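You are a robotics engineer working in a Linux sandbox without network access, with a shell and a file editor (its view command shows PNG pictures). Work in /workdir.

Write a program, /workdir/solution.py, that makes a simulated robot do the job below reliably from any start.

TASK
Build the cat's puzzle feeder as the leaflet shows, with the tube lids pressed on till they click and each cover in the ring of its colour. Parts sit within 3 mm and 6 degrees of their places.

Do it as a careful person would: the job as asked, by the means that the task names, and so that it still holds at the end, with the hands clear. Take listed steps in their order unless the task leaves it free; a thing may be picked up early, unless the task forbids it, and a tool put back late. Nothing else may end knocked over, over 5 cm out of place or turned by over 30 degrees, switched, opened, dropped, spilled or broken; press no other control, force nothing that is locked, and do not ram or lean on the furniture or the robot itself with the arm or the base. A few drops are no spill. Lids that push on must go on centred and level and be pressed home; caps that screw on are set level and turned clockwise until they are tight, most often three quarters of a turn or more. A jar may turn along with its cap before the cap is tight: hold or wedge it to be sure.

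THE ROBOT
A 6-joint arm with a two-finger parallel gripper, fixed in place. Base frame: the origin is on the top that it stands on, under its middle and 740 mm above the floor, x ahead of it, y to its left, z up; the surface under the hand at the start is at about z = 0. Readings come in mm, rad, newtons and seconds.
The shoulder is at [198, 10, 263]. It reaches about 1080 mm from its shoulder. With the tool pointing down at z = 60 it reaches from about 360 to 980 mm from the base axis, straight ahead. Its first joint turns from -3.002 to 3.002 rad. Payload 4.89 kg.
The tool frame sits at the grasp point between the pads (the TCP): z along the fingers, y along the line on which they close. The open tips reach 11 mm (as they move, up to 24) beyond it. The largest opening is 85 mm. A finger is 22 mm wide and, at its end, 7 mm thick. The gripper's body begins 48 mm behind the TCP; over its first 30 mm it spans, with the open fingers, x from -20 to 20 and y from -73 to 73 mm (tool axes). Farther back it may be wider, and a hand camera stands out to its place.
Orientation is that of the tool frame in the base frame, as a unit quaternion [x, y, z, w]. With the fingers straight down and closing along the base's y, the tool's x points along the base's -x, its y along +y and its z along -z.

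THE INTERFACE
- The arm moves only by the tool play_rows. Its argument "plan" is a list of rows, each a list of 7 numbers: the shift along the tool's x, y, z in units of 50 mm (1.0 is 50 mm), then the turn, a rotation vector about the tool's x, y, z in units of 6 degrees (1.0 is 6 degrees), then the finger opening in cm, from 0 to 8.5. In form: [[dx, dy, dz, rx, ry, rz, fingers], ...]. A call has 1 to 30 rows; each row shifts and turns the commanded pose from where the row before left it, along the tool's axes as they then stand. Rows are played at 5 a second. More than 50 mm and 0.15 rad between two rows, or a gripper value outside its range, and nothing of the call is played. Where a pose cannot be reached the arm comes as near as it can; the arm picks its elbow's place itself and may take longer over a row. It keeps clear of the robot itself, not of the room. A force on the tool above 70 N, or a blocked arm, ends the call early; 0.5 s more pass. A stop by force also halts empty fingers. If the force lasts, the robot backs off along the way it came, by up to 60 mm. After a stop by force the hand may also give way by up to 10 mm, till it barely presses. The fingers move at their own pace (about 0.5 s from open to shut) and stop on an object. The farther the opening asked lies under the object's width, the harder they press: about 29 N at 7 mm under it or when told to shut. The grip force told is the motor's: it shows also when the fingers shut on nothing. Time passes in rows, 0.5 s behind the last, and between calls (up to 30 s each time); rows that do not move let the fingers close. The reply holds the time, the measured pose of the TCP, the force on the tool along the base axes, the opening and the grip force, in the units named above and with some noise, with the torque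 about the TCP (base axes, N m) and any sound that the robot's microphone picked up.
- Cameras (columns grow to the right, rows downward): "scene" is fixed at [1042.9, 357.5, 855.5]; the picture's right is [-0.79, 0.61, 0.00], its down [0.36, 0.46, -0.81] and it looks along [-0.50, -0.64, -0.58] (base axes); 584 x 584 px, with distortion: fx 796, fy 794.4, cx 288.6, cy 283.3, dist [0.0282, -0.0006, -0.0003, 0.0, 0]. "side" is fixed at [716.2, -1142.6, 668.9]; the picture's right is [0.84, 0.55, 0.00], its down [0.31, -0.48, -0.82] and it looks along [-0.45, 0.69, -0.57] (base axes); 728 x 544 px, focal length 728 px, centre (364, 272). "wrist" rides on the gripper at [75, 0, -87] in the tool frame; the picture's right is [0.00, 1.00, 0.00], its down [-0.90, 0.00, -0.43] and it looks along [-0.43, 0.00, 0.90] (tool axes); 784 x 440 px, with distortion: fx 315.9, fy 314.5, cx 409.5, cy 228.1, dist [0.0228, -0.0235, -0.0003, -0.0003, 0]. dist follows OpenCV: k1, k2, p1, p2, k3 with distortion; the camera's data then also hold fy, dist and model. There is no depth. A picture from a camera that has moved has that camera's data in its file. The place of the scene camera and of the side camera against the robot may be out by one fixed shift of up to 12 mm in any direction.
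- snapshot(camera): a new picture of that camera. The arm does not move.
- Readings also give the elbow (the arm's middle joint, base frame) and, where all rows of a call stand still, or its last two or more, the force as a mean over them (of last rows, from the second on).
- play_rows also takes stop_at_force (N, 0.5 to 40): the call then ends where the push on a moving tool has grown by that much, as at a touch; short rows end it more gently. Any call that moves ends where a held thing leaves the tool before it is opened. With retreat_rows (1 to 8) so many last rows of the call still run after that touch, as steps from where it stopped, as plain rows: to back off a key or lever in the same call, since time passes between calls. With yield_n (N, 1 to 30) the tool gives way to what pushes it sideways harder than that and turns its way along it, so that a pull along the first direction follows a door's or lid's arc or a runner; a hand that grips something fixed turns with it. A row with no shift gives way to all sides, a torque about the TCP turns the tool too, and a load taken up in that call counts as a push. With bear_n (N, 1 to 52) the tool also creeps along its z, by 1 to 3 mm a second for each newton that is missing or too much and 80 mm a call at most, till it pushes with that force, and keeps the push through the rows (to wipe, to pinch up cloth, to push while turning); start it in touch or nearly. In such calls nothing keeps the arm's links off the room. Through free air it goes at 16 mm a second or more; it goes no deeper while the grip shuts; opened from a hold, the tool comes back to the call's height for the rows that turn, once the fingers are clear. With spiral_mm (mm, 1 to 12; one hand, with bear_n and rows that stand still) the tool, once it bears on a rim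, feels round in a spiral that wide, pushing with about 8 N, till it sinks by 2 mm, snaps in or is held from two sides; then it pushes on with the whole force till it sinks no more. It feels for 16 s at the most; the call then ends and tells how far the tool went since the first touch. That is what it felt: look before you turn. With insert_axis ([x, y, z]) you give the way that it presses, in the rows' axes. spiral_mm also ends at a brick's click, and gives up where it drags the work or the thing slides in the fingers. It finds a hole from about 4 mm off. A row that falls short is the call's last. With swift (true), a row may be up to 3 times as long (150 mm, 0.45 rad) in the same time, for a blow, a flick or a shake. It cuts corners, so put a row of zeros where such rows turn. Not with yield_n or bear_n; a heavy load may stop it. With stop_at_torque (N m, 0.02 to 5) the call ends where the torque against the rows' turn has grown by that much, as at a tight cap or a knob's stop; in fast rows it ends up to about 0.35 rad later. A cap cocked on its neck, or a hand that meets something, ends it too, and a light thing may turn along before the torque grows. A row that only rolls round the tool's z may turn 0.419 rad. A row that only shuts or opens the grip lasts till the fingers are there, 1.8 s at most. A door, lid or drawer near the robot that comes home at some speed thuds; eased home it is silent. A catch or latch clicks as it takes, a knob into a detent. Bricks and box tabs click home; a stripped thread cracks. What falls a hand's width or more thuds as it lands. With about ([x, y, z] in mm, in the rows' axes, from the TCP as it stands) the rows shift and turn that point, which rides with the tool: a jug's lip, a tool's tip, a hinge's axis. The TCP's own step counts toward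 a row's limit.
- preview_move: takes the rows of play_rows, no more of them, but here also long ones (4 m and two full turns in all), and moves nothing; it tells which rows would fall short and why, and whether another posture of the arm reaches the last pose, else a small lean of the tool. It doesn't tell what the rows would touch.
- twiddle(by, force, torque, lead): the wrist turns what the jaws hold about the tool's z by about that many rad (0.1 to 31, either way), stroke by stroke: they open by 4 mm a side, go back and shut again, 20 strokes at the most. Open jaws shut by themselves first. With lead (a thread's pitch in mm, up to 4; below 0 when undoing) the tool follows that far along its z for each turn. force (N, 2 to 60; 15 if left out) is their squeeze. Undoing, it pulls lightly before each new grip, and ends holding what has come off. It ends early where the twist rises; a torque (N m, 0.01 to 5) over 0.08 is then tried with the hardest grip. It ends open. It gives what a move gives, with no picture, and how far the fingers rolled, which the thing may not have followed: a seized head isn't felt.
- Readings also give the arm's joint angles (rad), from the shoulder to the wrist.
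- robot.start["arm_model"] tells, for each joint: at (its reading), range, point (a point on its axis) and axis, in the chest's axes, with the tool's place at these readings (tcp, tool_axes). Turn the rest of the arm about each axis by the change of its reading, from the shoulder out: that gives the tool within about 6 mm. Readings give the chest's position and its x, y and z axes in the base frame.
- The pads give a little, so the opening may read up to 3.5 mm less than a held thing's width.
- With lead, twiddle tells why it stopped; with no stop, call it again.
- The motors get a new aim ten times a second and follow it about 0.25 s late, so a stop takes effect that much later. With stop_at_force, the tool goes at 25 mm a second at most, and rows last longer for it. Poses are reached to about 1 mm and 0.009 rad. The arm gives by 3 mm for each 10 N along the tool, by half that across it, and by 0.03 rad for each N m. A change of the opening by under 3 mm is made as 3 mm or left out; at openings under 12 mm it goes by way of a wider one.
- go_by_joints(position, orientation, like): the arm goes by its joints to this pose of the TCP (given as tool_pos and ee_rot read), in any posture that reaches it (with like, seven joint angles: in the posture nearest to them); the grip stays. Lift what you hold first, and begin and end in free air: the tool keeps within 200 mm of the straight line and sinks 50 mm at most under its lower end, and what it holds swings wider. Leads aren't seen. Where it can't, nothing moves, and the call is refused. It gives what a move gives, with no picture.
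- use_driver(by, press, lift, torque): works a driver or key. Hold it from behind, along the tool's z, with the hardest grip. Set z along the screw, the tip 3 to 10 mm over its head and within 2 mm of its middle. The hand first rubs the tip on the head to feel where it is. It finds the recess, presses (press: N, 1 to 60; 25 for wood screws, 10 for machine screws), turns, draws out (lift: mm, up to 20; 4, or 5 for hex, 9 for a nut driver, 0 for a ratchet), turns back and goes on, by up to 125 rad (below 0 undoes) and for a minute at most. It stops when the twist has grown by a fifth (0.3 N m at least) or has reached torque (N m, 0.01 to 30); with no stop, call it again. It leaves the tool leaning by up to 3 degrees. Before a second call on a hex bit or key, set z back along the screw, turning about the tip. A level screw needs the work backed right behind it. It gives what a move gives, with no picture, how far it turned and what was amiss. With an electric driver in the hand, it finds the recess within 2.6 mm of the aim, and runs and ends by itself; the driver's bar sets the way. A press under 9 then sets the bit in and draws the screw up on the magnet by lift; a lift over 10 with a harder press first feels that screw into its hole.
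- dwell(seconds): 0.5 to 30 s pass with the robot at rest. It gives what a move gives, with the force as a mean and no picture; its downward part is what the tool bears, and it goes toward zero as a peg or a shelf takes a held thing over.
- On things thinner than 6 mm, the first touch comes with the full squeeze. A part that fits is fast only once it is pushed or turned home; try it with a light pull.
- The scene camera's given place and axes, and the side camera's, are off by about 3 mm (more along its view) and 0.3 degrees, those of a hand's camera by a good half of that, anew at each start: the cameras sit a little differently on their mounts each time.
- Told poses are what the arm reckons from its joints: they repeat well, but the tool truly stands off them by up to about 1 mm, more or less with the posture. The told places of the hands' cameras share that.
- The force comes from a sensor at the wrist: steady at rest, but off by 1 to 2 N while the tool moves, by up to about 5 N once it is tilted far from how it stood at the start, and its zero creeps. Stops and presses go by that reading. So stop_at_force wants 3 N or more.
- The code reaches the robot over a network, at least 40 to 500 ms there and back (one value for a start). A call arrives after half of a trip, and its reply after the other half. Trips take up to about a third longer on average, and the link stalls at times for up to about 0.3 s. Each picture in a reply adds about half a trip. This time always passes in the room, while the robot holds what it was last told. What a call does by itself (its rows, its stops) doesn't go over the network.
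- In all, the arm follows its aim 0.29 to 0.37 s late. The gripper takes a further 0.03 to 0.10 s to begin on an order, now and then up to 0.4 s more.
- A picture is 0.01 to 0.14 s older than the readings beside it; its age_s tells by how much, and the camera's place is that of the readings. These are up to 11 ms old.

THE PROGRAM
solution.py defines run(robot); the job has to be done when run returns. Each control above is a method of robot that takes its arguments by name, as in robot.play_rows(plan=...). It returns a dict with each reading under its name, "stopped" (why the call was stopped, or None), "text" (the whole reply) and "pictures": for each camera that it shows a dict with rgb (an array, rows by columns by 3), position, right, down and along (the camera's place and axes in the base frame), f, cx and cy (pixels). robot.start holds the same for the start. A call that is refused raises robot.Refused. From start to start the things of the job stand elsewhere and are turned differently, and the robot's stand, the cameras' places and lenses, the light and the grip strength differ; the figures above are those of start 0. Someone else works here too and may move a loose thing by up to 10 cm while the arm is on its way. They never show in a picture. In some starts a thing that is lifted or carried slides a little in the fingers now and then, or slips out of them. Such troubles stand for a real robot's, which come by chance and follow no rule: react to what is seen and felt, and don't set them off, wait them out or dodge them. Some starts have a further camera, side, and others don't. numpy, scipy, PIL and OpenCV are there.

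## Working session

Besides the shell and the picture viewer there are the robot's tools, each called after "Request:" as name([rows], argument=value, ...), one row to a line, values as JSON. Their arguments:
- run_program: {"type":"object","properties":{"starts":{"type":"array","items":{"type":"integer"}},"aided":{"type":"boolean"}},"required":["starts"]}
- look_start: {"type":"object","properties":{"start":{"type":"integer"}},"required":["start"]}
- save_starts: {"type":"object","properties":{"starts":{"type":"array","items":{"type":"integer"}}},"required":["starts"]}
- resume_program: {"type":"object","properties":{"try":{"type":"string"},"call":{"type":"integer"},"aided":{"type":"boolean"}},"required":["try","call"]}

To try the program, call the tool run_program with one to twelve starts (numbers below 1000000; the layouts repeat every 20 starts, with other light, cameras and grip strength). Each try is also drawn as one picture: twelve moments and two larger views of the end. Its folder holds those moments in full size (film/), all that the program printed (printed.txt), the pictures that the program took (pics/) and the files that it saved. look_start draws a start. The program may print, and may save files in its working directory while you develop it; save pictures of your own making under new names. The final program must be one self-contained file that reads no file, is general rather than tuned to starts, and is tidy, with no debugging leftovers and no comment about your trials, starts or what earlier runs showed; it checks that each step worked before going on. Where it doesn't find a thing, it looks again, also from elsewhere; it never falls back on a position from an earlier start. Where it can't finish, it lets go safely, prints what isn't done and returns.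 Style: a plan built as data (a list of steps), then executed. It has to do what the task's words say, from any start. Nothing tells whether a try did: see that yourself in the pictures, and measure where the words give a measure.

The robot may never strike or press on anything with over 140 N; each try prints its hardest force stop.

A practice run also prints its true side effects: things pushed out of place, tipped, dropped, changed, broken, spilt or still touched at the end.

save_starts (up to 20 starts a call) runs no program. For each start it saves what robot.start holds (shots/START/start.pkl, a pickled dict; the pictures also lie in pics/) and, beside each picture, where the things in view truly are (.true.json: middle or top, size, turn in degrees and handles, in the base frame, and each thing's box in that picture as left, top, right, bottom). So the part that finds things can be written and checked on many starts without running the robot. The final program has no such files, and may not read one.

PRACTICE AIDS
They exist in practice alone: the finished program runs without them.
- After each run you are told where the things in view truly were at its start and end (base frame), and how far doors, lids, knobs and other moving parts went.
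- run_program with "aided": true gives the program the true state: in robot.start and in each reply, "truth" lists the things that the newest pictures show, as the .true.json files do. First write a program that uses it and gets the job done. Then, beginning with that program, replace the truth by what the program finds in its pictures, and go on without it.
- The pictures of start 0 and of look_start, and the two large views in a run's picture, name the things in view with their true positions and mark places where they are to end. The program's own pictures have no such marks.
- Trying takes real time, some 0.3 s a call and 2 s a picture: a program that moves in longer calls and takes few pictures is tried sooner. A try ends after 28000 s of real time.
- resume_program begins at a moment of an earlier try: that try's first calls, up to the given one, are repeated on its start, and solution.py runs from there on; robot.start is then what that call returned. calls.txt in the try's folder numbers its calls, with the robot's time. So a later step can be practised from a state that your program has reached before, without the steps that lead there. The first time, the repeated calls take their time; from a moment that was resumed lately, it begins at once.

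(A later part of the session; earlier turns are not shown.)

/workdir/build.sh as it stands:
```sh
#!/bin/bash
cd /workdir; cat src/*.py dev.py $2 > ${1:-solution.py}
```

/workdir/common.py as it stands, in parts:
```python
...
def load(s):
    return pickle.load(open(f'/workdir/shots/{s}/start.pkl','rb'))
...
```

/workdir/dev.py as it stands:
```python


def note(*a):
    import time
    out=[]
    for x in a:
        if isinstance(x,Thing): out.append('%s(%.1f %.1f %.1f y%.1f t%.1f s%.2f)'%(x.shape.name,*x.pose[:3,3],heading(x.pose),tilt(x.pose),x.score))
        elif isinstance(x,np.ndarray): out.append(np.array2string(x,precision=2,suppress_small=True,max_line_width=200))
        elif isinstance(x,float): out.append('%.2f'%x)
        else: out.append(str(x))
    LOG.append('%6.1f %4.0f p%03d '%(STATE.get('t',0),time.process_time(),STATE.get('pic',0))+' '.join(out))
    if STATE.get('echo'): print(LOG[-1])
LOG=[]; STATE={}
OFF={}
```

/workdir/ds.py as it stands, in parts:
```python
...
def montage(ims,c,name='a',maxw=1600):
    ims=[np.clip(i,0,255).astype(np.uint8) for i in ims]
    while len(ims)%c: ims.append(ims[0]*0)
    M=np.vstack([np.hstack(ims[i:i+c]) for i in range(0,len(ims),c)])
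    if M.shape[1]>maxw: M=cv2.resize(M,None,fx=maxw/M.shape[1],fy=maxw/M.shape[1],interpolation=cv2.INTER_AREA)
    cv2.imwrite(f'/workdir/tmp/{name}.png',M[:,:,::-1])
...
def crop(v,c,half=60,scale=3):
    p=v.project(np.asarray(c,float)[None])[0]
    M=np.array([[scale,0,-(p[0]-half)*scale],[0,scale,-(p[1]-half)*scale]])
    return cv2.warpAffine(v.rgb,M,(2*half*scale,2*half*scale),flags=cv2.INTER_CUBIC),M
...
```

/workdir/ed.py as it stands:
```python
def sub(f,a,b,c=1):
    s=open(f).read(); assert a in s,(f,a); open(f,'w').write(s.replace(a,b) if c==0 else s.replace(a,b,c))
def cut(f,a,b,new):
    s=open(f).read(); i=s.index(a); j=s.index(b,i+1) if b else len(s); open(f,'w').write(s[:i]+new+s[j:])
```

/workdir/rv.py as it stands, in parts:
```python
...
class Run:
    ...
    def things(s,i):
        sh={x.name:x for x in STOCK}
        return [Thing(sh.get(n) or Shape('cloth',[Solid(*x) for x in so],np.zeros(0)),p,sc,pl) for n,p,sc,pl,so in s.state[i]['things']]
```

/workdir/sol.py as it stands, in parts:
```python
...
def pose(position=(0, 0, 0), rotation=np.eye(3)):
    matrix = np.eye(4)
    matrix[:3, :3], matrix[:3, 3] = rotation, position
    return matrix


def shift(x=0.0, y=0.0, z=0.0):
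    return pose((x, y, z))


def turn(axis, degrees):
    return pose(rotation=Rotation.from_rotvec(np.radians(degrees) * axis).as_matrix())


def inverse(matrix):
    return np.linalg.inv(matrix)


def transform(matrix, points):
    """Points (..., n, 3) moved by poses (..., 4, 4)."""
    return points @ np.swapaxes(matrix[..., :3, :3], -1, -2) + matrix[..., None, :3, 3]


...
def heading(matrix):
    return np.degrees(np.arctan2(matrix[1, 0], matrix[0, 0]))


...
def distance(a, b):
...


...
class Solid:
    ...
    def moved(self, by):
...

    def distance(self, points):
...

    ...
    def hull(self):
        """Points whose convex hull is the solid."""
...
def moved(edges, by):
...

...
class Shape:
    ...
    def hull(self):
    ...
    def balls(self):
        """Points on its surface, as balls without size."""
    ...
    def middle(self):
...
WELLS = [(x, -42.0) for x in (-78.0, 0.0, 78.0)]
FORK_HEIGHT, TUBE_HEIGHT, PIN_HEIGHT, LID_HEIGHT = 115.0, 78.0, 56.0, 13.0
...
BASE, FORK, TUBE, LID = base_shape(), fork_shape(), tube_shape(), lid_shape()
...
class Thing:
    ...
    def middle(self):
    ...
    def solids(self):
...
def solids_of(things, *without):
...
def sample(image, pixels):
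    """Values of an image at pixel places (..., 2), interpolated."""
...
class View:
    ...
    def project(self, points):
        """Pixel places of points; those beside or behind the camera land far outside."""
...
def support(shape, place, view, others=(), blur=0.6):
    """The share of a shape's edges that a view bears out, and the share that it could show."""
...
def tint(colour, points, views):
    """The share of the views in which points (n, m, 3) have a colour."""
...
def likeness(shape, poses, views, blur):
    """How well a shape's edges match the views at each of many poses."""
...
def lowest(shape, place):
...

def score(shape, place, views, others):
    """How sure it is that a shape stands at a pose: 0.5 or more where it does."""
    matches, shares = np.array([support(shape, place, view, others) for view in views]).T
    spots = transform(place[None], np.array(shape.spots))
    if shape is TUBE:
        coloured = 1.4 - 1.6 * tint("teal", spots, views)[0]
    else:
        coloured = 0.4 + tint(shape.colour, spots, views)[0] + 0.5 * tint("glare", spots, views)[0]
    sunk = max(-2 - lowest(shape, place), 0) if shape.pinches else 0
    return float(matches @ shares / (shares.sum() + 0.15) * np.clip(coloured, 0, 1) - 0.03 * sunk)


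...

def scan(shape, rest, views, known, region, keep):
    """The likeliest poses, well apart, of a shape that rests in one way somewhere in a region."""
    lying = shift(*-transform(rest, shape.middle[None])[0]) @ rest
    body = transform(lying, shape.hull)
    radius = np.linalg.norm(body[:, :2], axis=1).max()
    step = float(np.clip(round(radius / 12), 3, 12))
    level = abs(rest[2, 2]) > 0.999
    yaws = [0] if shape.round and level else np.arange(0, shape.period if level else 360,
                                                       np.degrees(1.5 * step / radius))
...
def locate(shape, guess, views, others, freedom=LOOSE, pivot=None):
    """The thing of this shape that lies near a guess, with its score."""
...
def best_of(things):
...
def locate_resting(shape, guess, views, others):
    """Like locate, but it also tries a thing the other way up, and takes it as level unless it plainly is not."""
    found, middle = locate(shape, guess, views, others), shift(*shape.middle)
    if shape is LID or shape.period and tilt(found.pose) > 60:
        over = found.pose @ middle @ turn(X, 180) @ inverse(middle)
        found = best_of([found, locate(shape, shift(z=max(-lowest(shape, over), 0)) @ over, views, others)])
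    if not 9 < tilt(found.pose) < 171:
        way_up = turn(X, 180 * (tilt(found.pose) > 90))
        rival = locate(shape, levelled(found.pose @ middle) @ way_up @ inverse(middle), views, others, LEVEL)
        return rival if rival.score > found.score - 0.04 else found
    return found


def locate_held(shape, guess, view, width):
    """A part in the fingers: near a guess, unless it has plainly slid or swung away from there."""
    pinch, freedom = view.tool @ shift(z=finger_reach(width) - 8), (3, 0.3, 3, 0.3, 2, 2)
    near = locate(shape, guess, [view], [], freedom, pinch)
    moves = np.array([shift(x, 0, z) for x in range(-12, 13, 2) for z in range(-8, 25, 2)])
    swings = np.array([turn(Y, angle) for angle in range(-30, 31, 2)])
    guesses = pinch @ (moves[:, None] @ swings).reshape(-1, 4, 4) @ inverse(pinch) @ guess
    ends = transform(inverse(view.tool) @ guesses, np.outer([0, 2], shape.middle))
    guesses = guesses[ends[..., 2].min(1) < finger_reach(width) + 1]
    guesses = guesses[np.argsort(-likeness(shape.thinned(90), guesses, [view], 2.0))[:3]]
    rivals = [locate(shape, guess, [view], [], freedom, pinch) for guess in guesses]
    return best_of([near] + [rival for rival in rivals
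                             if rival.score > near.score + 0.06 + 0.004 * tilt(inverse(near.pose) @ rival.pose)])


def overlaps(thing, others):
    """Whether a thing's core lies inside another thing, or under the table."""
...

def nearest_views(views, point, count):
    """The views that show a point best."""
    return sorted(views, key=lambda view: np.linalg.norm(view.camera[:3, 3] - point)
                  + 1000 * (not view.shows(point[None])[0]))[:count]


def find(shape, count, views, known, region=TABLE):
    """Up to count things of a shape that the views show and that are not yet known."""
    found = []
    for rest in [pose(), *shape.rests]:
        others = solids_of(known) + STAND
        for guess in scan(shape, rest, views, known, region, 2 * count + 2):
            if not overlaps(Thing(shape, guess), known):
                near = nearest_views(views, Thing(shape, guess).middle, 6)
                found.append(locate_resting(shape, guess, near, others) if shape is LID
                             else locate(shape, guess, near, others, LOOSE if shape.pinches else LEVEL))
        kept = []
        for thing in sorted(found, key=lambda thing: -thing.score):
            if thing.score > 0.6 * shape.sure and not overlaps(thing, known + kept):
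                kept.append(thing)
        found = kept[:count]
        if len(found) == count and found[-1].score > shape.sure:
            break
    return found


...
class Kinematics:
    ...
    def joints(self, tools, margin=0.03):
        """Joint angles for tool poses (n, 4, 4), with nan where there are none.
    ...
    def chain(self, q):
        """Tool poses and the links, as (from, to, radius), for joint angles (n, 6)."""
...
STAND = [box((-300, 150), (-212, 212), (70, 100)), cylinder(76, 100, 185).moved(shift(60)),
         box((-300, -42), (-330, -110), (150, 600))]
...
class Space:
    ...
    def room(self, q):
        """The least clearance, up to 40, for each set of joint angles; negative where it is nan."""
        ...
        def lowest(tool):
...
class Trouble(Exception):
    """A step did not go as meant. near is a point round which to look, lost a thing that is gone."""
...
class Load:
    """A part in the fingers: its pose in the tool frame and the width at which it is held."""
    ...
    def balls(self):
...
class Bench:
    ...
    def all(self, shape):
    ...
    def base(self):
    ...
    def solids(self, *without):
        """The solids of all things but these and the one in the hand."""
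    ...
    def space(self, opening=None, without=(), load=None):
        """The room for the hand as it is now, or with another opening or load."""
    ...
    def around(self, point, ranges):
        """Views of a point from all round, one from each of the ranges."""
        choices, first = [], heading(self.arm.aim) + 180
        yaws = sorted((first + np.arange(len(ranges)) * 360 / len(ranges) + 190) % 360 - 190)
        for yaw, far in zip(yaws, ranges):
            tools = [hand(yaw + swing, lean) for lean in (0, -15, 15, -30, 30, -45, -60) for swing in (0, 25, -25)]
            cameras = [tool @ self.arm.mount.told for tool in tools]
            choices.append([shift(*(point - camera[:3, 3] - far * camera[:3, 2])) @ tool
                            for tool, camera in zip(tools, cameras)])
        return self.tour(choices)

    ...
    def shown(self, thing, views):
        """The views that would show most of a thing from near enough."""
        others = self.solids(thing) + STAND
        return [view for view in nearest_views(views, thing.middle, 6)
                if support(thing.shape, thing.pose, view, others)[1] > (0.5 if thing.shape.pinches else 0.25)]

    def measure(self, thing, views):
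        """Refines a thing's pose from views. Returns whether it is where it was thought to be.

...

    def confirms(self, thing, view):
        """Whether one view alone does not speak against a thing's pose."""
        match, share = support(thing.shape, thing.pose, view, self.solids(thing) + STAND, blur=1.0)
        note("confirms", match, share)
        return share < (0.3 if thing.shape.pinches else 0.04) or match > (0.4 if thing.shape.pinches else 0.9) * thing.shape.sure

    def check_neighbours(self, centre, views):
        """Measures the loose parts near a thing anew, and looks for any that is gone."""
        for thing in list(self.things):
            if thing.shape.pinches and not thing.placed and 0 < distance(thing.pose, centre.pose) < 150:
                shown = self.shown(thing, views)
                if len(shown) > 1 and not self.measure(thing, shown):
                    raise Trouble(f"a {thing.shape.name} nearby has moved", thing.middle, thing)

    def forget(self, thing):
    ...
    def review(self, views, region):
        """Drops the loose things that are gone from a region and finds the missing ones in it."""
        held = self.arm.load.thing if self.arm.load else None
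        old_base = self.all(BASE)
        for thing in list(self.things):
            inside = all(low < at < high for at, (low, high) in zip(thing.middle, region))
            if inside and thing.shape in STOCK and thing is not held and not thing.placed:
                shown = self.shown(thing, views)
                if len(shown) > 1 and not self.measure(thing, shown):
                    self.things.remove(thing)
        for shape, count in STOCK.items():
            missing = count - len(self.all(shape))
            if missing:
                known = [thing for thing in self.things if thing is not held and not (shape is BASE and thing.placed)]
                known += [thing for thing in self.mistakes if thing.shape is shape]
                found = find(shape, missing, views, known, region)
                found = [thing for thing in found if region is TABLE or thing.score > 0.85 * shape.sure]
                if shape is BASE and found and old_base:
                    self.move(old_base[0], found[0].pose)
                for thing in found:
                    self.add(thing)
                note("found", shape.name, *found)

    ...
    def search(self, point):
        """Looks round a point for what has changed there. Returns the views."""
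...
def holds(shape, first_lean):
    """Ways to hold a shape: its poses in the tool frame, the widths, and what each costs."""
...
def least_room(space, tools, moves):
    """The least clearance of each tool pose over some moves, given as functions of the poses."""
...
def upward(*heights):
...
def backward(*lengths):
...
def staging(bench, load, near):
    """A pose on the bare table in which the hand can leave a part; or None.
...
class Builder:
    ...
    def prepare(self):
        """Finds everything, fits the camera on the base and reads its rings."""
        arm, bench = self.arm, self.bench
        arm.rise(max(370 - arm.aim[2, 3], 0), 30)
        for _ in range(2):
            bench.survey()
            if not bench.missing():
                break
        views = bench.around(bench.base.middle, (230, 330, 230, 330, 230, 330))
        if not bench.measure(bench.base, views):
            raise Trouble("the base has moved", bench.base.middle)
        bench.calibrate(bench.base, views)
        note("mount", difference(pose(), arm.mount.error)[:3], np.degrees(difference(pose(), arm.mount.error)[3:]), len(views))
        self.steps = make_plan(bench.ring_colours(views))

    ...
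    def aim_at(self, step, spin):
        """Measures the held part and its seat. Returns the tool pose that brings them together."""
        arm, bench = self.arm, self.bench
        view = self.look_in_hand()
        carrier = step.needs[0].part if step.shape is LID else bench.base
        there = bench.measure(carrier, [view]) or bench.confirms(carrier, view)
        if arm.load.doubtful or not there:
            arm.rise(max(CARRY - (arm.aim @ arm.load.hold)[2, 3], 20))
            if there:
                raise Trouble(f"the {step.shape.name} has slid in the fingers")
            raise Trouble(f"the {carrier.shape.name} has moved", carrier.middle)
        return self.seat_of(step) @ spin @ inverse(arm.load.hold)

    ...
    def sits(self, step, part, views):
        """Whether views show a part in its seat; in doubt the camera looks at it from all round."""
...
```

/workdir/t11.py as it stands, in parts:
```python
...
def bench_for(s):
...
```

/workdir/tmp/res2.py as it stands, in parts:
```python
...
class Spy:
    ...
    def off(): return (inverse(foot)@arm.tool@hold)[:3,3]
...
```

```bash
cd /workdir; export OMP_NUM_THREADS=1; cp -r src tmp/src_024; python3 - <<'E'
from ed import *
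f='src/45_find.py'
cut(f,'def score(','def scan(','''def white_pins(tubes, views):
    """How much lighter than their surroundings the views show a tube's pins, for each of many poses."""
    lines = np.array([(side * x, y, PIN_HEIGHT + z) for y, z in ((0, 0), (-8, 0), (8, 0), (0, -9), (0, 9))
                      for side in (-1, 1) for x in (20.5, 23, 25.5, 28)])
    merit = np.zeros(len(tubes))
    for view in views:
        pixels = view.project(transform(tubes, lines)).reshape(len(tubes), 5, -1, 2)
        on, left, right, under, over = np.moveaxis(sample(view.rgb, pixels).min(-1), 1, 0)
        beside = np.minimum(np.maximum(left, right), np.maximum(under, over))
        lighter = np.clip((on - beside) / (on + 30), -0.05, 0.25)
        merit += np.mean(lighter * np.all(sample(view.clear, pixels) > 0.99, 1), 1) / len(views)
    return merit


def spun(tube, views):
    """A tube's pose, turned about its axis to where the views show its pins."""
    poses = np.array([tube @ turn(Z, angle) for angle in range(-90, 90, 5)])
    return poses[np.argmax(likeness(TUBE, poses, views, 1.0) + white_pins(poses, views))]


def score(shape, place, views, others):
    """How well the views bear out that a shape stands at a pose, from 0 to 1."""
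    matches, shares = np.array([support(shape, place, view, others) for view in views]).T
    spots = transform(place[None], np.array(shape.spots))
    if shape is TUBE:
        coloured = 1.4 - 1.6 * tint("teal", spots, views)[0]
    else:
        coloured = 0.4 + tint(shape.colour, spots, views)[0] + 0.5 * tint("glare", spots, views)[0]
    sunk = max(-2 - lowest(shape, place), 0) if shape.pinches else 0
    return float(matches @ shares / (shares.sum() + 0.15) * np.clip(coloured, 0, 1) - 0.03 * sunk)


''')
sub(f,'''        found = best_of([found, locate(shape, shift(z=max(-lowest(shape, over), 0)) @ over, views, others)])
''','''        ends = [found, locate(shape, shift(z=max(-lowest(shape, over), 0)) @ over, views, others)]
        pins = white_pins(np.array([end.pose for end in ends]), views) * (shape is TUBE)
        found = ends[np.argmax([end.score for end in ends] + pins)]
''')
E
./build.sh sol.py; cat t38.py | head -30; (time python3 t38.py) 2>&1 | tail -12 | cut -c1-220
```

```text
from rv import *
import sys,time
C=pickle.load(open('tmp/tube.pkl','rb')); rng=np.random.default_rng(0); runs={}; E=[]
for i,c in enumerate(C):
    r=runs.get((c['n'],c['s'])) or Run(c['n'],c['s']); runs={(c['n'],c['s']):r}
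    V=[r.view(p) for p in c['ps']]; others=[Solid(*x) for x in c['others']]
    g=shift(*rng.normal(0,1.5,3))@c['true']@turn(Z,rng.uniform(-90,90))
    f=locate_resting(TUBE,g,V,others)
    e=(heading(f.pose)-heading(c['true'])+90)%180-90; d=f.pose[:3,3]-c['true'][:3,3]
    E.append((abs(e),np.linalg.norm(d[:2]),abs(d[2]),f.score,tilt(f.pose)))
    if abs(e)>4 or np.linalg.norm(d)>3 or tilt(f.pose)>1: print(i,c['n'],c['s'],c['ps'],c['true'][2,3],'yaw %.0f'%e,d,'%.2f t%.0f'%(f.score,tilt(f.pose)))
E=np.array(E); print(len(E),np.median(E,0),np.percentile(E,90,axis=0))
40 14 4 [63, 64] 0.0 yaw 1 [-2.24 -0.85 -2.11] 0.46 t0
152 [0.3  0.46 0.38 0.57 0.01] [0.92 0.87 0.84 0.66 0.01]

real	1m29.909s
user	1m30.483s
sys	0m0.653s
```

```bash
cd /workdir; export OMP_NUM_THREADS=1; python3 - <<'E'
import glob,re,numpy as np,collections
S=collections.defaultdict(list)
for f in glob.glob('runs/02[123]_*/log.txt'):
    for l in open(f):
        m=re.search(r'measure (\w+|\w+ cover)\(.*s(-?[\d.]+)\) (\d)$',l.strip())
        if m: S[m[1].split()[-1],min(int(m[3]),2)].append(float(m[2]))
for k in sorted(S): print(k,len(S[k]),np.percentile(S[k],[0,1,3,10,50,90]).round(2))
E
cat > t47.py <<'E'
from rv import *
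out=[]
for d in sorted(glob.glob('runs/02[23]_*')):
    n,s=map(int,re.findall(r'\d+',d)); r=Run(n,s); L=open(r.d+'/log.txt').read().splitlines()
    for l in L:
        if 'measure tube' in l and l.endswith(' 1'):
            p=int(l.split()[2][1:]); st=r.state[p]
            if not st['hold'] or st['hold'][0]!='lid': continue
            T=r.things(p); b=[t for t in T if t.shape is BASE][0]
            v=r.view(p,[x.moved(st['hold'][1]).hull() for x in LID.solids])
            out.append(support(BASE,b.pose,v,solids_of([t for t in T if t.placed]),1.0))
out=np.array(out); print(len(out),np.percentile(out,[0,3,10,50,90],axis=0).T)
E
python3 t47.py
```

```text
('base', 1) 411 [0.35 0.39 0.43 0.54 0.68 0.77]
('base', 2) 311 [0.63 0.65 0.71 0.75 0.8  0.84]
('board', 2) 20 [0.74 0.75 0.77 0.8  0.84 0.87]
('cover', 2) 271 [0.58 0.61 0.63 0.67 0.76 0.84]
('fork', 1) 8 [0.61 0.61 0.62 0.64 0.7  0.75]
('fork', 2) 198 [0.53 0.6  0.62 0.67 0.74 0.8 ]
('leaflet', 2) 4 [0.65 0.65 0.65 0.66 0.69 0.72]
('lid', 2) 277 [0.42 0.58 0.63 0.68 0.79 0.86]
('tube', 1) 125 [0.39 0.39 0.42 0.44 0.5  0.56]
('tube', 2) 153 [0.43 0.44 0.46 0.49 0.57 0.66]
87 [[0.57 0.72 0.75 0.82 0.89]
 [0.4  0.44 0.51 0.59 0.7 ]]
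```

```bash
cd /workdir; export OMP_NUM_THREADS=1; python3 - <<'E'
from ed import *
f='src/45_find.py'
sub(f,'''def nearest_views(''','''def is_well(thing, known):
    """Whether a find is but one of the base's wells, which are as wide as a lid."""
    wells = [base.pose @ shift(*well) for base in known if base.shape is BASE for well in WELLS]
    centred = any(np.linalg.norm(thing.middle[:2] - well[:2, 3]) < 8 for well in wells)
    return thing.shape is LID and centred and thing.score < 0.72


def nearest_views(''')
sub(f,"if thing.score > 0.6 * shape.sure and not overlaps(thing, known + kept):","if thing.score > 0.6 * shape.sure and not (overlaps(thing, known + kept) or is_well(thing, known)):")
sub(f,'''def locate_held(''','''def locate_flat(shape, guess, views, others):
    """Like locate, for a thing whose height and tilt are known. A base that fits badly is sought farther off."""
    found = locate(shape, guess, views, others, (4, 4, 0.02, 0.01, 0.01, 3))
    if shape is BASE and found.score < 0.6:
        rival = best_of(locate(shape, guess @ turn(Z, yaw), views, others, (13, 13, 0.02, 0.01, 0.01, 3))
                        for yaw in (-4, 0, 4))
        return rival if rival.score > found.score + 0.1 else found
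    return found


def locate_held(''')
f='src/70_bench.py'
sub(f,'''        others = self.solids(thing) + STAND
        if thing.shape.pinches and len(views) > 1:
            found = locate_resting(thing.shape, thing.pose, views, others)
        else:
            found = locate(thing.shape, thing.pose, views, others, (4, 4, 0.02, 0.01, 0.01, 3))
''','''        method = locate_resting if thing.shape.pinches and len(views) > 1 else locate_flat
        found = method(thing.shape, thing.pose, views, self.solids(thing) + STAND)
''')
sub(f,'''        """Views of a point from all round, one from each of the ranges."""
        choices, first = [], heading(self.arm.aim) + 180
''','''        """Views of a point from all round, one from each of the ranges. They look past a load."""
        choices, first = [], heading(self.arm.aim) + 180
        gaze = self.arm.mount.told @ turn(X, 21 if self.arm.load else 0)
''')
sub(f,"cameras = [tool @ self.arm.mount.told for tool in tools]","cameras = [tool @ gaze for tool in tools]")
f='src/80_build.py'
sub(f,'''        carrier = step.needs[0].part if step.shape is LID else bench.base
        there = bench.measure(carrier, [view]) or bench.confirms(carrier, view)
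''','''        carrier = step.needs[0].part if step.shape is LID and bench.confirms(bench.base, view) else bench.base
        there = bench.measure(carrier, [view]) or bench.confirms(carrier, view)
''')
sub(f,'''        bench.measure(bench.base, views)
        if not bench.measure(part, views):''','''        bench.measure_base(views)
        if not bench.measure(part, views):''')
sub(f,'''        bench.measure(bench.base, views)
        return self.sits(step, part, views)''','''        bench.measure_base(views)
        return self.sits(step, part, views)''')
sub(f,'''        if not bench.measure(bench.base, views):
            raise Trouble("the base has moved", bench.base.middle)
        bench.calibrate''','''        bench.measure_base(views)
        bench.calibrate''')
sub(f,'''                if not bench.measure(bench.base, views):
                    raise Trouble("the base has moved", bench.base.middle)
''','''                bench.measure_base(views)
''')
sub('src/70_bench.py','''    def confirms(''','''    def measure_base(self, views):
        if not self.measure(self.base, views):
            raise Trouble("the base has moved", self.base.middle)

    def confirms(''')
E
./build.sh sol.py; python3 - <<'E'
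from sol import *
c=turn(X,21); print(c[:3,2])
E
```

```text
[ 0.         -0.35836795  0.93358043]
```

```bash
cd /workdir; ./build.sh solution.py tmp/inj.py; python3 -c "import ast;ast.parse(open('solution.py').read())"
```

```text
(no output)
```

Request:
run_program(starts=[108,109], aided=true)

```text
start 108: the program ran to its end; ended at 2134 s after 949 calls; force stops 0; side effects: none; picture: runs/025_start108/film.png
truly, at the start (base frame, mm): puzzle feeder base middle [341.0, -513.0, 12.0], turned 90.0 degrees; bamboo fork middle [118.0, -883.0, 58.0], turned 146.0 degrees; bamboo fork middle [305.0, -815.0, 64.0], turned 90.0 degrees; bamboo fork middle [305.0, -755.0, 64.0], turned 90.0 degrees; bamboo fork middle [193.0, -719.0, 58.0], turned -49.0 degrees; treat tube middle [342.0, -281.0, 45.0], turned 95.0 degrees; treat tube middle [335.0, -193.0, 45.0], turned 95.0 degrees; treat tube middle [327.0, -105.0, 45.0], turned 95.0 degrees; blue well cover middle [282.0, -992.0, 20.0], turned -173.0 degrees; red well cover middle [389.0, -700.0, 26.0], turned 90.0 degrees; green well cover middle [389.0, -870.0, 26.0], turned 90.0 degrees; tube lid middle [484.0, -320.0, 13.0], turned 155.0 degrees; tube lid middle [495.0, -426.0, 7.0], turned -80.0 degrees; tube lid middle [470.0, 7.0, 7.0], turned 66.0 degrees; puzzle feeder leaflet middle [28.0, -502.0, 133.0], turned 93.0 degrees; feeder tube board middle [373.0, -190.0, 6.0], turned 95.0 degrees
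truly, at the end (base frame, mm): puzzle feeder base middle [341.0, -513.0, 12.0], turned 90.0 degrees; bamboo fork middle [559.0, -100.0, 58.0], turned 135.0 degrees; bamboo fork middle [579.0, -220.0, 58.0], turned 136.0 degrees; bamboo fork middle [302.0, -607.0, 64.0], turned 90.0 degrees; bamboo fork middle [301.0, -545.0, 64.0], turned -89.0 degrees; treat tube middle [302.0, -576.0, 93.0], turned 91.0 degrees; treat tube middle [541.0, -559.0, 39.0], turned -87.0 degrees; treat tube middle [327.0, -105.0, 45.0], turned 95.0 degrees; blue well cover middle [282.0, -992.0, 20.0], turned -173.0 degrees; red well cover middle [389.0, -700.0, 26.0], turned 90.0 degrees; green well cover middle [389.0, -870.0, 26.0], turned 90.0 degrees; tube lid middle [484.0, -320.0, 13.0], turned 155.0 degrees; tube lid middle [495.0, -426.0, 7.0], turned -80.0 degrees; tube lid middle [470.0, 7.0, 7.0], turned 66.0 degrees; feeder tube board middle [373.0, -190.0, 6.0], turned 95.0 degrees; teal t-shirt middle [293.0, 79.0, 34.0], its own corners (two of the hem, then the upper outer ends) [[293.0, 148.0, 2.0], [293.0, 91.0, 1.0], [199.0, 50.0, 1.0], [375.0, 138.0, 5.0]], the middle of its top edge [288.0, -12.0, 2.0], 21% lying open
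the base has moved
the base has moved
fork 3 is not in its seat
the base has moved
the base has moved
fork 4 is not in its seat
tube 1 is not in its seat
no hold from which fork 1 can be seated
no hold from which fork 1 can be seated
no hold from which fork 1 can be seated
no hold from which fork 1 can be seated
no hold from which fork 1 can be seated
no hold from which fork 1 can be seated
no hold from which fork 1 can be seated
ABORT

start 109: the program ran to its end; ended at 1339 s after 562 calls; force stops 0; side effects: cat fork3 is still touched; picture: runs/025_start109/film.png
truly, at the start (base frame, mm): puzzle feeder base middle [322.0, -454.0, 12.0], turned 86.0 degrees; bamboo fork middle [518.0, -856.0, 58.0], turned -135.0 degrees; bamboo fork middle [305.0, -765.0, 64.0], turned 90.0 degrees; bamboo fork middle [305.0, -705.0, 64.0], turned 90.0 degrees; bamboo fork middle [492.0, -595.0, 58.0], turned -46.0 degrees; treat tube middle [545.0, -297.0, 39.0], turned -68.0 degrees; treat tube middle [312.0, -145.0, 45.0], turned 85.0 degrees; treat tube middle [236.0, -165.0, 39.0], turned -10.0 degrees; blue well cover middle [331.0, -937.0, 20.0], turned 92.0 degrees; red well cover middle [389.0, -650.0, 26.0], turned 90.0 degrees; green well cover middle [176.0, -654.0, 20.0], turned -178.0 degrees; tube lid middle [332.0, -257.0, 19.0], turned -155.0 degrees; tube lid middle [409.0, -212.0, 19.0], turned -108.0 degrees; tube lid middle [377.0, -11.0, 15.0], turned 133.0 degrees; puzzle feeder leaflet middle [23.0, -446.0, 133.0], turned 91.0 degrees; feeder fork board middle [345.0, -735.0, 6.0], turned 90.0 degrees
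truly, at the end (base frame, mm): puzzle feeder base middle [322.0, -454.0, 12.0], turned 86.0 degrees; bamboo fork middle [285.0, -420.0, 64.0], turned -94.0 degrees; bamboo fork middle [275.0, -543.0, 64.0], turned 86.0 degrees; bamboo fork middle [215.0, -708.0, 15.0], turned 180.0 degrees; bamboo fork middle [290.0, -342.0, 207.0], turned -94.0 degrees; treat tube middle [263.0, -492.0, 63.0], turned -59.0 degrees; treat tube middle [312.0, -145.0, 45.0], turned 85.0 degrees; treat tube middle [285.0, -458.0, 63.0], turned 94.0 degrees; blue well cover middle [331.0, -937.0, 20.0], turned 92.0 degrees; red well cover middle [389.0, -650.0, 26.0], turned 90.0 degrees; green well cover middle [173.0, -652.0, 20.0], turned -177.0 degrees; tube lid middle [263.0, -492.0, 99.0], turned -69.0 degrees; tube lid middle [521.0, -385.0, 7.0], turned 120.0 degrees; tube lid middle [377.0, -11.0, 15.0], turned 133.0 degrees; feeder tube board middle [350.0, -149.0, 6.0], turned 85.0 degrees; puzzle feeder leaflet middle [23.0, -446.0, 133.0], turned 91.0 degrees
the fork slipped out
the fork slipped out
the base has moved
no fork within reach
no fork within reach
no fork within reach
the tube slipped out
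the tube slipped out
the base has moved
the base has moved
tube 2 is not in its seat
fork 3 is not in its seat
lid 1 is not in its seat
fork 3 does not go in
ABORT
```

```bash
cd /workdir; f=runs/025_start108/log.txt; grep -n "INJECT" $f | cut -c1-80; awk '/INJECT fork 3/{p=1} p' $f | grep -v " push \|in hand" | head -42 | cut -c1-170
```

```text
51: 211.1   64 p032 INJECT fork 3 55 -60 12
109: 388.9   79 p059 INJECT tube 2 -20 85 -8
 211.1   64 p032 INJECT fork 3 55 -60 12
 216.1   64 p033 measure base(396.1 -573.0 0.0 y102.6 t0.1 s0.82) base(396.2 -571.4 0.0 y103.6 t0.1 s-0.06) 1
 216.1   64 p033 confirms -0.10 0.94
 218.5   64 p033 TROUBLE the base has moved
 239.6   66 p037 measure base(396.1 -573.0 0.0 y102.6 t0.1 s0.82) base(401.8 -575.2 0.0 y103.0 t0.1 s-0.05) 4
 239.6   66 p037 measure lid(495.0 -426.0 0.2 y0.0 t0.0 s0.84) lid(494.5 -426.3 1.3 y-0.0 t0.0 s0.81) 2
 239.6   68 p037 found base base(340.7 -513.4 0.1 y90.6 t0.0 s0.85)
 239.6   68 p037 measure fork(302.0 -607.0 6.1 y90.8 t0.1 s0.71) fork(301.3 -607.3 5.2 y91.0 t0.0 s0.71) 2
 239.6   68 p037 in seat fork 1 [-0.51  0.46 -0.89] 0.00 0.42
 239.6   68 p037 measure fork(301.1 -545.1 6.1 y91.3 t0.1 s0.74) fork(301.2 -545.1 7.2 y90.9 t0.0 s0.75) 3
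 239.6   68 p037 in seat fork 2 [-0.31 -0.15  1.18] 0.00 0.24
 239.6   68 p037 STEP fork 3 2
 246.9   69 p039 measure base(340.7 -513.4 0.1 y90.6 t0.0 s0.85) base(341.0 -512.7 0.1 y90.6 t0.0 s0.78) 1
 254.1   69 p040 measure base(341.0 -512.7 0.1 y90.6 t0.0 s0.78) base(341.3 -513.1 0.0 y90.6 t0.0 s0.74) 1
 259.9   69 p040 lower [0. 0.] [ 0.6  -0.08 -0.12] [-0.3  0.5  0.6]
 267.8   69 p042 measure base(341.3 -513.1 0.0 y90.6 t0.0 s0.74) base(341.1 -513.1 0.0 y90.6 t0.0 s0.83) 2
 267.8   70 p042 measure fork(301.2 -482.7 6.0 y90.7 t0.0 s0.71) fork(301.0 -482.4 5.9 y91.3 t0.0 s0.75) 2
 267.8   70 p042 in seat fork 3 [ 0.13 -0.25 -0.19] 0.00 0.62
 267.8   70 p042 STEP fork 4 1
 282.6   70 p044 measure fork(117.6 -883.3 -0.2 y146.0 t0.4 s0.73) fork(118.1 -882.8 0.5 y146.2 t0.0 s0.76) 2
 282.6   70 p044 confirms 0.76 1.00
 282.6   70 p044 grip fork(118.1 -882.8 0.5 y146.2 t0.0 s0.76) lean 0.01 rel 0.00 hold [  0.     0.   111.94]
 289.6   70 p044 closed 16.00 [ 0.66 -0.2  -0.  ]
 301.9   71 p046 measure base(341.1 -513.1 0.0 y90.6 t0.0 s0.83) base(341.6 -512.6 0.0 y90.6 t0.0 s0.79) 1
 309.2   72 p047 measure base(341.6 -512.6 0.0 y90.6 t0.0 s0.79) base(341.6 -513.1 0.0 y90.7 t0.0 s0.76) 1
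 315.2   72 p047 lower [0. 0.] [ 0.23 -0.17  0.33] [-0.8  0.5  0.8]
 323.2   72 p049 measure base(341.6 -513.1 0.0 y90.7 t0.0 s0.76) base(341.3 -512.8 0.0 y90.7 t0.0 s0.83) 2
 323.2   72 p049 measure fork(300.6 -420.7 6.0 y90.8 t0.0 s0.76) fork(300.2 -420.1 6.2 y91.4 t0.0 s0.76) 2
 323.2   72 p049 in seat fork 4 [0.12 0.03 0.14] 0.00 0.76
 323.2   72 p049 STEP tube 1 1
 333.1   73 p051 measure tube(339.8 -282.8 6.3 y-86.3 t3.0 s0.51) tube(341.7 -281.1 5.7 y-84.9 t0.0 s0.64) 2
 333.1   73 p051 confirms 0.66 0.91
 333.1   74 p051 measure tube(332.6 -194.2 6.7 y-85.0 t2.3 s0.53) tube(334.2 -193.0 5.8 y-85.1 t0.0 s0.67) 2
 333.1   74 p051 grip tube(341.7 -281.1 5.7 y-84.9 t0.0 s0.64) lean 0.01 rel 0.00 hold [ 0.    0.   78.38]
 341.6   74 p051 closed 38.00 [ 1.31 -0.2  -0.7 ]
 349.1   75 p053 measure base(341.3 -512.8 0.0 y90.7 t0.0 s0.83) base(340.5 -512.8 0.0 y90.7 t0.0 s0.71) 1
 355.0   76 p054 measure base(340.5 -512.8 0.0 y90.7 t0.0 s0.71) base(340.6 -513.0 0.0 y90.7 t0.0 s0.60) 1
 361.1   76 p054 lower [0. 0.] [ 0.46 -0.82  0.29] [-1.3  0.7  0.9]
 368.9   76 p056 measure base(340.6 -513.0 0.0 y90.7 t0.0 s0.60) base(340.5 -513.0 0.0 y90.7 t0.0 s0.76) 2
 368.9   77 p056 measure tube(301.9 -575.9 54.0 y-89.3 t0.0 s0.64) tube(301.5 -576.6 53.5 y-89.9 t0.0 s0.52) 2
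 368.9   77 p056 in seat tube 1 [-1.1  -0.27 -0.5 ] 0.01 -0.60
 368.9   77 p056 STEP tube 2 1
```

```bash
cd /workdir; f=runs/025_start109/log.txt; grep -n "TROUBLE\|INJECT\|STEP\|found [a-z]* [a-z]\|found [a-z]* cover [a-z]\|audit" $f | cut -c1-130 | sed -n 10,60p
```

```text
12:  97.3   58 p015 STEP fork 1 1
22: 121.0   59 p018 TROUBLE the fork slipped out
28: 137.0   65 p022 found fork fork(256.1 -667.9 19.3 y-4.2 t94.4 s0.82)
29: 137.0   65 p022 STEP fork 1 2
45: 195.7   76 p029 STEP fork 2 1
59: 244.5   88 p036 STEP fork 3 1
65: 270.7   98 p039 INJECT fork 3 55 -60 12
68: 274.0   98 p039 TROUBLE the fork slipped out
71: 297.6  102 p043 found fork fork(494.6 -803.3 8.2 y-61.0 t89.3 s0.82)
74: 319.2  103 p046 TROUBLE the base has moved
77: 344.1  106 p050 found base base(321.7 -454.4 0.1 y85.8 t0.0 s0.81)
82: 344.1  106 p050 STEP fork 3 2
93: 411.7  123 p058 found fork fork(484.4 -538.2 7.4 y-7.5 t89.2 s0.85)
115: 500.9  136 p069 STEP fork 4 1
130: 547.5  161 p078 TROUBLE no fork within reach
131: 547.5  161 p078 STEP fork 4 4
146: 609.2  186 p087 TROUBLE no fork within reach
147: 609.2  186 p087 STEP fork 4 7
161: 673.4  212 p096 TROUBLE no fork within reach
162: 673.4  212 p096 STEP tube 1 1
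170: 713.0  214 p099 TROUBLE the tube slipped out
173: 736.5  217 p103 found tube tube(545.6 -299.1 0.6 y-57.3 t0.2 s0.52)
176: 736.5  218 p103 STEP tube 1 2
190: 782.7  222 p110 STEP tube 2 1
199: 806.2  224 p113 TROUBLE the tube slipped out
201: 826.6  231 p117 found tube tube(433.9 -352.1 16.6 y112.9 t87.6 s0.49)
202: 826.6  231 p117 STEP tube 2 2
219: 900.0  237 p126 INJECT tube 2 -20 85 -8
223: 907.1  238 p127 TROUBLE the base has moved
227: 927.5  241 p131 found base base(322.2 -454.2 -0.1 y85.8 t0.0 s0.80)
232: 927.5  242 p131 STEP tube 2 3
242: 954.6  244 p136 STEP lid 1 1
263:1009.6  248 p143 STEP lid 2 1
269:1028.9  249 p146 INJECT lid 2 10 62 0
274:1035.0  250 p147 TROUBLE the base has moved
279:1073.8  255 p154 TROUBLE tube 2 is not in its seat
281:1098.6  259 p158 found tube tube(353.8 -378.6 25.8 y-13.4 t3.5 s0.50)
285:1121.1  260 p161 TROUBLE fork 3 is not in its seat
288:1146.0  264 p165 found fork fork(280.8 -486.5 6.0 y86.2 t2.1 s0.71)
292:1168.2  266 p168 TROUBLE lid 1 is not in its seat
296:1192.4  271 p172 found lid lid(357.3 -530.6 14.3 y-0.1 t170.7 s0.61)
297:1192.4  273 p172 found tube tube(345.9 -453.3 28.3 y0.4 t2.6 s0.49)
303:1218.5  276 p175 STEP fork 3 3
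310:1256.3  281 p181 found lid lid(521.6 -385.0 0.3 y0.0 t0.0 s0.87)
342:1338.5  291 p192 TROUBLE fork 3 does not go in
```

```bash
cd /workdir; f=runs/025_start108/log.txt; sed -n 109,135p $f | cut -c1-170; echo; f=runs/025_start109/log.txt; sed -n 269,283p $f | cut -c1-170; sed -n 115,130p $f | cut -c1-150
```

```text
 388.9   79 p059 INJECT tube 2 -20 85 -8
 394.0   80 p060 in hand 0.55  [-0.12  0.24 -0.78] [-0.14  0.32 -0.  ]
 394.0   80 p060 measure base(320.5 -428.0 0.0 y82.7 t0.0 s0.76) base(340.5 -431.7 0.0 y86.4 t0.0 s0.26) 1
 394.0   80 p060 confirms 0.03 0.80
 396.5   80 p060 TROUBLE the base has moved
 414.4   81 p064 measure lid(494.5 -426.3 1.3 y-0.0 t0.0 s0.81) lid(495.2 -425.5 0.2 y0.0 t0.0 s0.85) 2
 414.4   81 p064 measure lid(483.9 -320.8 17.9 y0.9 t165.0 s0.71) lid(482.7 -318.2 5.4 y1.1 t17.0 s0.80) 2
 414.4   82 p064 measure base(320.5 -428.0 0.0 y82.7 t0.0 s0.76) base(340.7 -431.8 0.0 y86.3 t0.0 s0.43) 4
 414.4   82 p064 measure fork(303.0 -398.1 6.0 y86.9 t0.0 s0.75) fork(300.2 -404.4 4.8 y91.4 t0.0 s0.06) 4
 436.3   83 p067 measure base(340.7 -431.8 0.0 y86.3 t0.0 s0.43) base(340.9 -431.6 0.0 y86.0 t0.0 s0.38) 3
 436.3   84 p067 measure fork(303.4 -397.8 6.0 y86.6 t0.0 s0.75) fork(312.1 -396.6 6.7 y89.7 t0.0 s0.13) 3
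 436.3   84 p067 TROUBLE fork 3 is not in its seat
 461.4   84 p071 measure lid(482.7 -318.2 5.4 y1.1 t17.0 s0.80) lid(482.3 -318.3 5.9 y1.2 t17.2 s0.76) 2
 461.4   85 p071 measure base(340.9 -431.6 0.0 y86.0 t0.0 s0.38) base(340.8 -431.5 0.0 y86.0 t0.0 s0.38) 4
 461.4   87 p071 found fork fork(299.0 -422.1 5.7 y91.2 t1.1 s0.78)
 461.4   87 p071 measure fork(307.3 -335.8 6.0 y86.8 t0.0 s0.76) fork(310.2 -331.7 5.5 y93.3 t0.0 s0.03) 3
 484.6   88 p074 measure base(340.8 -431.5 0.0 y86.0 t0.0 s0.38) base(341.0 -431.3 0.0 y86.0 t0.0 s0.29) 3
 484.6   88 p074 TROUBLE the base has moved
 509.5   89 p078 measure lid(495.2 -425.5 0.2 y0.0 t0.0 s0.85) lid(494.8 -425.6 0.7 y0.0 t0.0 s0.81) 2
 509.5   89 p078 measure lid(482.3 -318.3 5.9 y1.2 t17.2 s0.76) lid(482.3 -318.1 5.3 y1.2 t17.4 s0.82) 2
 509.5   90 p078 measure base(340.8 -431.5 0.0 y86.0 t0.0 s0.38) base(340.5 -434.9 0.0 y90.6 t0.0 s0.56) 4
 509.5   90 p078 measure fork(299.0 -422.1 5.7 y91.2 t1.1 s0.78) fork(300.1 -420.4 6.6 y91.4 t0.0 s0.79) 4
 509.5   90 p078 measure fork(299.6 -342.2 6.0 y91.3 t0.0 s0.76) fork(282.7 -341.2 6.0 y90.5 t0.0 s0.04) 3
 531.6   91 p081 measure base(340.5 -434.9 0.0 y90.6 t0.0 s0.56) base(340.9 -434.7 0.0 y90.6 t0.0 s0.37) 3
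 531.6   91 p081 TROUBLE the base has moved
 556.5   92 p085 measure lid(494.8 -425.6 0.7 y0.0 t0.0 s0.81) lid(495.7 -425.7 -0.5 y0.0 t0.0 s0.78) 2
 556.5   92 p085 measure lid(482.3 -318.1 5.3 y1.2 t17.4 s0.82) lid(483.1 -317.9 4.0 y1.0 t16.4 s0.81) 2

1028.9  249 p146 INJECT lid 2 10 62 0
1033.0  249 p147 in hand 0.64  [ 0.2   0.22 -0.77] [-0.02 -1.11  0.4 ]
1033.0  249 p147 confirms 0.11 0.76
1033.0  250 p147 measure base(331.6 -392.2 -0.1 y85.7 t0.0 s0.79) base(327.9 -376.6 -0.1 y85.7 t0.0 s0.32) 1
1033.0  250 p147 confirms 0.11 0.76
1035.0  250 p147 TROUBLE the base has moved
1053.0  251 p151 measure base(331.6 -392.2 -0.1 y85.7 t0.0 s0.79) base(327.8 -376.4 -0.1 y85.7 t0.0 s0.54) 4
1053.0  252 p151 measure tube(288.3 -374.4 53.9 y-95.2 t0.0 s0.56) tube(303.4 -365.9 58.5 y-123.8 t0.0 s0.11) 4
1073.8  253 p154 measure base(327.8 -376.4 -0.1 y85.7 t0.0 s0.54) base(328.0 -376.3 -0.1 y85.5 t0.0 s0.52) 3
1073.8  255 p154 measure tube(288.5 -374.1 53.9 y-95.5 t0.0 s0.56) tube(294.5 -366.4 56.4 y16.5 t0.0 s0.09) 3
1073.8  255 p154 TROUBLE tube 2 is not in its seat
1098.6  256 p158 measure base(328.0 -376.3 -0.1 y85.5 t0.0 s0.52) base(328.0 -376.4 -0.1 y85.7 t0.0 s0.54) 4
1098.6  259 p158 found tube tube(353.8 -378.6 25.8 y-13.4 t3.5 s0.50)
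1098.6  259 p158 measure fork(290.8 -342.6 5.9 y86.0 t0.0 s0.73) fork(293.6 -357.4 8.9 y88.0 t0.0 s0.15) 4
1121.1  260 p161 measure base(328.0 -376.4 -0.1 y85.7 t0.0 s0.54) base(328.3 -376.3 -0.1 y85.5 t0.0 s0.39) 3
 500.9  136 p069 STEP fork 4 1
 547.5  146 p078 measure board(344.8 -735.3 0.2 y90.1 t0.0 s0.81) board(344.8 -735.1 0.2 y90.2 t0.0 s0.84) 6
 547.5  147 p078 measure board(349.7 -149.2 0.3 y84.6 t0.0 s0.69) board(349.0 -149.2 0.3 y84.7 t0.0 s0.76) 6
 547.5  147 p078 measure leaflet(22.4 -445.3 1.0 y90.8 t0.0 s0.73) leaflet(21.9 -449.1 1.0 y90.9 t0.0 s0.67) 2
 547.5  147 p078 measure green cover(172.6 -653.1 0.6 y-0.2 t0.0 s0.82) green cover(172.6 -653.4 0.5 y-0.2 t0.0 s0.71) 6
 547.5  148 p078 measure red cover(389.5 -650.4 6.5 y-0.9 t0.0 s0.84) red cover(388.7 -650.4 6.1 y-0.9 t0.0 s0.86) 5
 547.5  148 p078 measure blue cover(331.2 -937.0 0.4 y-1.7 t0.5 s0.76) blue cover(331.7 -937.1 0.5 y-1.7 t0.0 s0.75) 6
 547.5  149 p078 measure lid(408.6 -211.9 12.6 y-0.0 t0.0 s0.84) lid(408.3 -212.0 12.7 y-0.0 t0.0 s0.85) 6
 547.5  149 p078 measure lid(332.0 -256.9 12.6 y-0.0 t0.0 s0.82) lid(331.8 -257.1 12.6 y-0.0 t0.0 s0.82) 6
 547.5  150 p078 measure lid(376.4 -14.1 9.3 y-0.5 t24.3 s0.78) lid(376.0 -14.2 9.4 y-0.8 t24.7 s0.79) 4
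 547.5  151 p078 measure tube(310.9 -145.5 6.5 y84.5 t0.8 s0.53) tube(311.1 -145.4 6.7 y85.0 t0.0 s0.52) 6
 547.5  152 p078 measure tube(236.2 -165.3 0.5 y-11.1 t0.3 s0.52) tube(236.0 -165.2 0.4 y-11.1 t0.0 s0.49) 5
 547.5  153 p078 measure tube(544.5 -297.8 0.1 y-68.3 t0.6 s0.50) tube(544.0 -296.6 0.3 y-67.3 t0.0 s0.49) 6
 547.5  154 p078 measure fork(256.2 -667.4 19.3 y-15.6 t93.0 s0.78) fork(256.4 -667.4 19.7 y0.8 t94.6 s0.79) 6
 547.5  154 p078 measure base(322.1 -454.5 0.1 y85.8 t0.0 s0.82) base(321.9 -454.1 0.1 y85.7 t0.0 s0.86) 6
 547.5  161 p078 TROUBLE no fork within reach
```

```bash
cd /workdir; export OMP_NUM_THREADS=1; python3 - <<'E'
from ed import *
cut('src/45_find.py','def locate_flat(','def locate_held(','')
f='src/70_bench.py'
sub(f,'''        method = locate_resting if thing.shape.pinches and len(views) > 1 else locate_flat
        found = method(thing.shape, thing.pose, views, self.solids(thing) + STAND)
''','''        others = self.solids(thing) + STAND
        if thing.shape.pinches and len(views) > 1:
            found = locate_resting(thing.shape, thing.pose, views, others)
        else:
            found = locate(thing.shape, thing.pose, views, others, (4, 4, 0.02, 0.01, 0.01, 3))
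''')
sub(f,'''        """Drops the loose things that are gone from a region and finds the missing ones in it."""
''','''        """Drops the loose things that are gone from a region and finds the missing ones in it.

        A base that fits but half is sought anew, for it does so too when it is off by one well.
        """
''')
sub(f,'''                if len(shown) > 1 and not self.measure(thing, shown):
                    self.things.remove(thing)
        for shape''','''                if len(shown) > 1 and (not self.measure(thing, shown) or thing.shape is BASE and thing.score < 0.65):
                    self.things.remove(thing)
        for shape''')
E
./build.sh sol.py; cat > t48.py <<'E'
from rv import *
from t11 import bench_for
import collections
r=Run(25,109); b=bench_for(9); T=r.things(70); b.things=T; b.cloth=[t for t in T if t.shape.name=='cloth'][0]
sh=FORK; th=[t for t in T if t.shape is sh and not t.placed][0]; K=b.arm.kinematics; print(th.pose.round(2))
poses,widths,costs=holds(sh,0.0); tools=th.pose@inverse(poses)
lean=np.degrees(np.arccos(np.clip(-tools[:,2,2],-1,1))); q=K.joints(tools); ok=(lean<85)&~np.isnan(q[:,0])
print(ok.sum()); C=collections.Counter()
for i in np.flatnonzero(ok):
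    w=b.space(widths[i]+12); tl,links=K.chain(q[i:i+1]); r0=w.room(q[i:i+1])[0]
    if r0>1.5:
        r1=least_room(w,tools[i:i+1],backward(0,12,25,40,60))[0]; r2=least_room(b.space(widths[i],without=[th]),tools[i:i+1],upward(0,12,25))[0]
        st=staging(b,Load(th,poses[i],widths[i]),th.middle) if min(r1,r2)>1.5 else 0
        C['free',widths[i],r1>1.5,r2>1.5,st is None]+=1; continue
    worst=[(transform(tl[0],w.balls[:,:3])[:,2]-w.balls[:,3]).min(),'table']
    for t in T:
        for k,s in enumerate(t.solids):
            g=(s.distance(transform(tl[0],w.balls[:,:3]))-w.balls[:,3]).min()
            if g<worst[0]: worst=[g,t.shape.name]
    if r0>-8: C[widths[i],worst[1] if worst[0]<r0+.1 else 'link',round(r0)]+=1
for k,v in sorted(C.items(),key=str): print(k,v)
ims=[crop(r.view(p),th.middle,100,2)[0] for p in (19,20,21,22)]; montage(ims,4,'a',1200)
E
python3 t48.py
```

```text
[[   0.1     0.7    -0.71  256.21]
 [  -0.03   -0.71   -0.7  -667.43]
 [  -0.99    0.09   -0.05   19.3 ]
 [   0.      0.      0.      1.  ]]
732
('free', np.int64(30), np.True_, np.False_, False) 10
('free', np.int64(30), np.True_, np.True_, True) 84
(np.int64(30), 'board', -1) 2
(np.int64(30), 'board', -2) 10
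(np.int64(30), 'board', -3) 14
(np.int64(30), 'board', -4) 8
(np.int64(30), 'board', -5) 4
(np.int64(30), 'board', -6) 8
(np.int64(30), 'board', -7) 2
(np.int64(30), 'board', 0) 2
(np.int64(30), 'board', 1) 4
(np.int64(30), 'link', -1) 4
(np.int64(30), 'link', -4) 8
(np.int64(30), 'link', -5) 2
(np.int64(30), 'link', -7) 4
(np.int64(30), 'link', -8) 2
(np.int64(30), 'link', 0) 6
(np.int64(30), 'table', -1) 8
(np.int64(30), 'table', -2) 4
(np.int64(30), 'table', -3) 8
(np.int64(30), 'table', -4) 2
(np.int64(30), 'table', -5) 2
(np.int64(30), 'table', -6) 4
(np.int64(30), 'table', -8) 2
(np.int64(30), 'table', 0) 8
(np.int64(30), 'table', 1) 8
```

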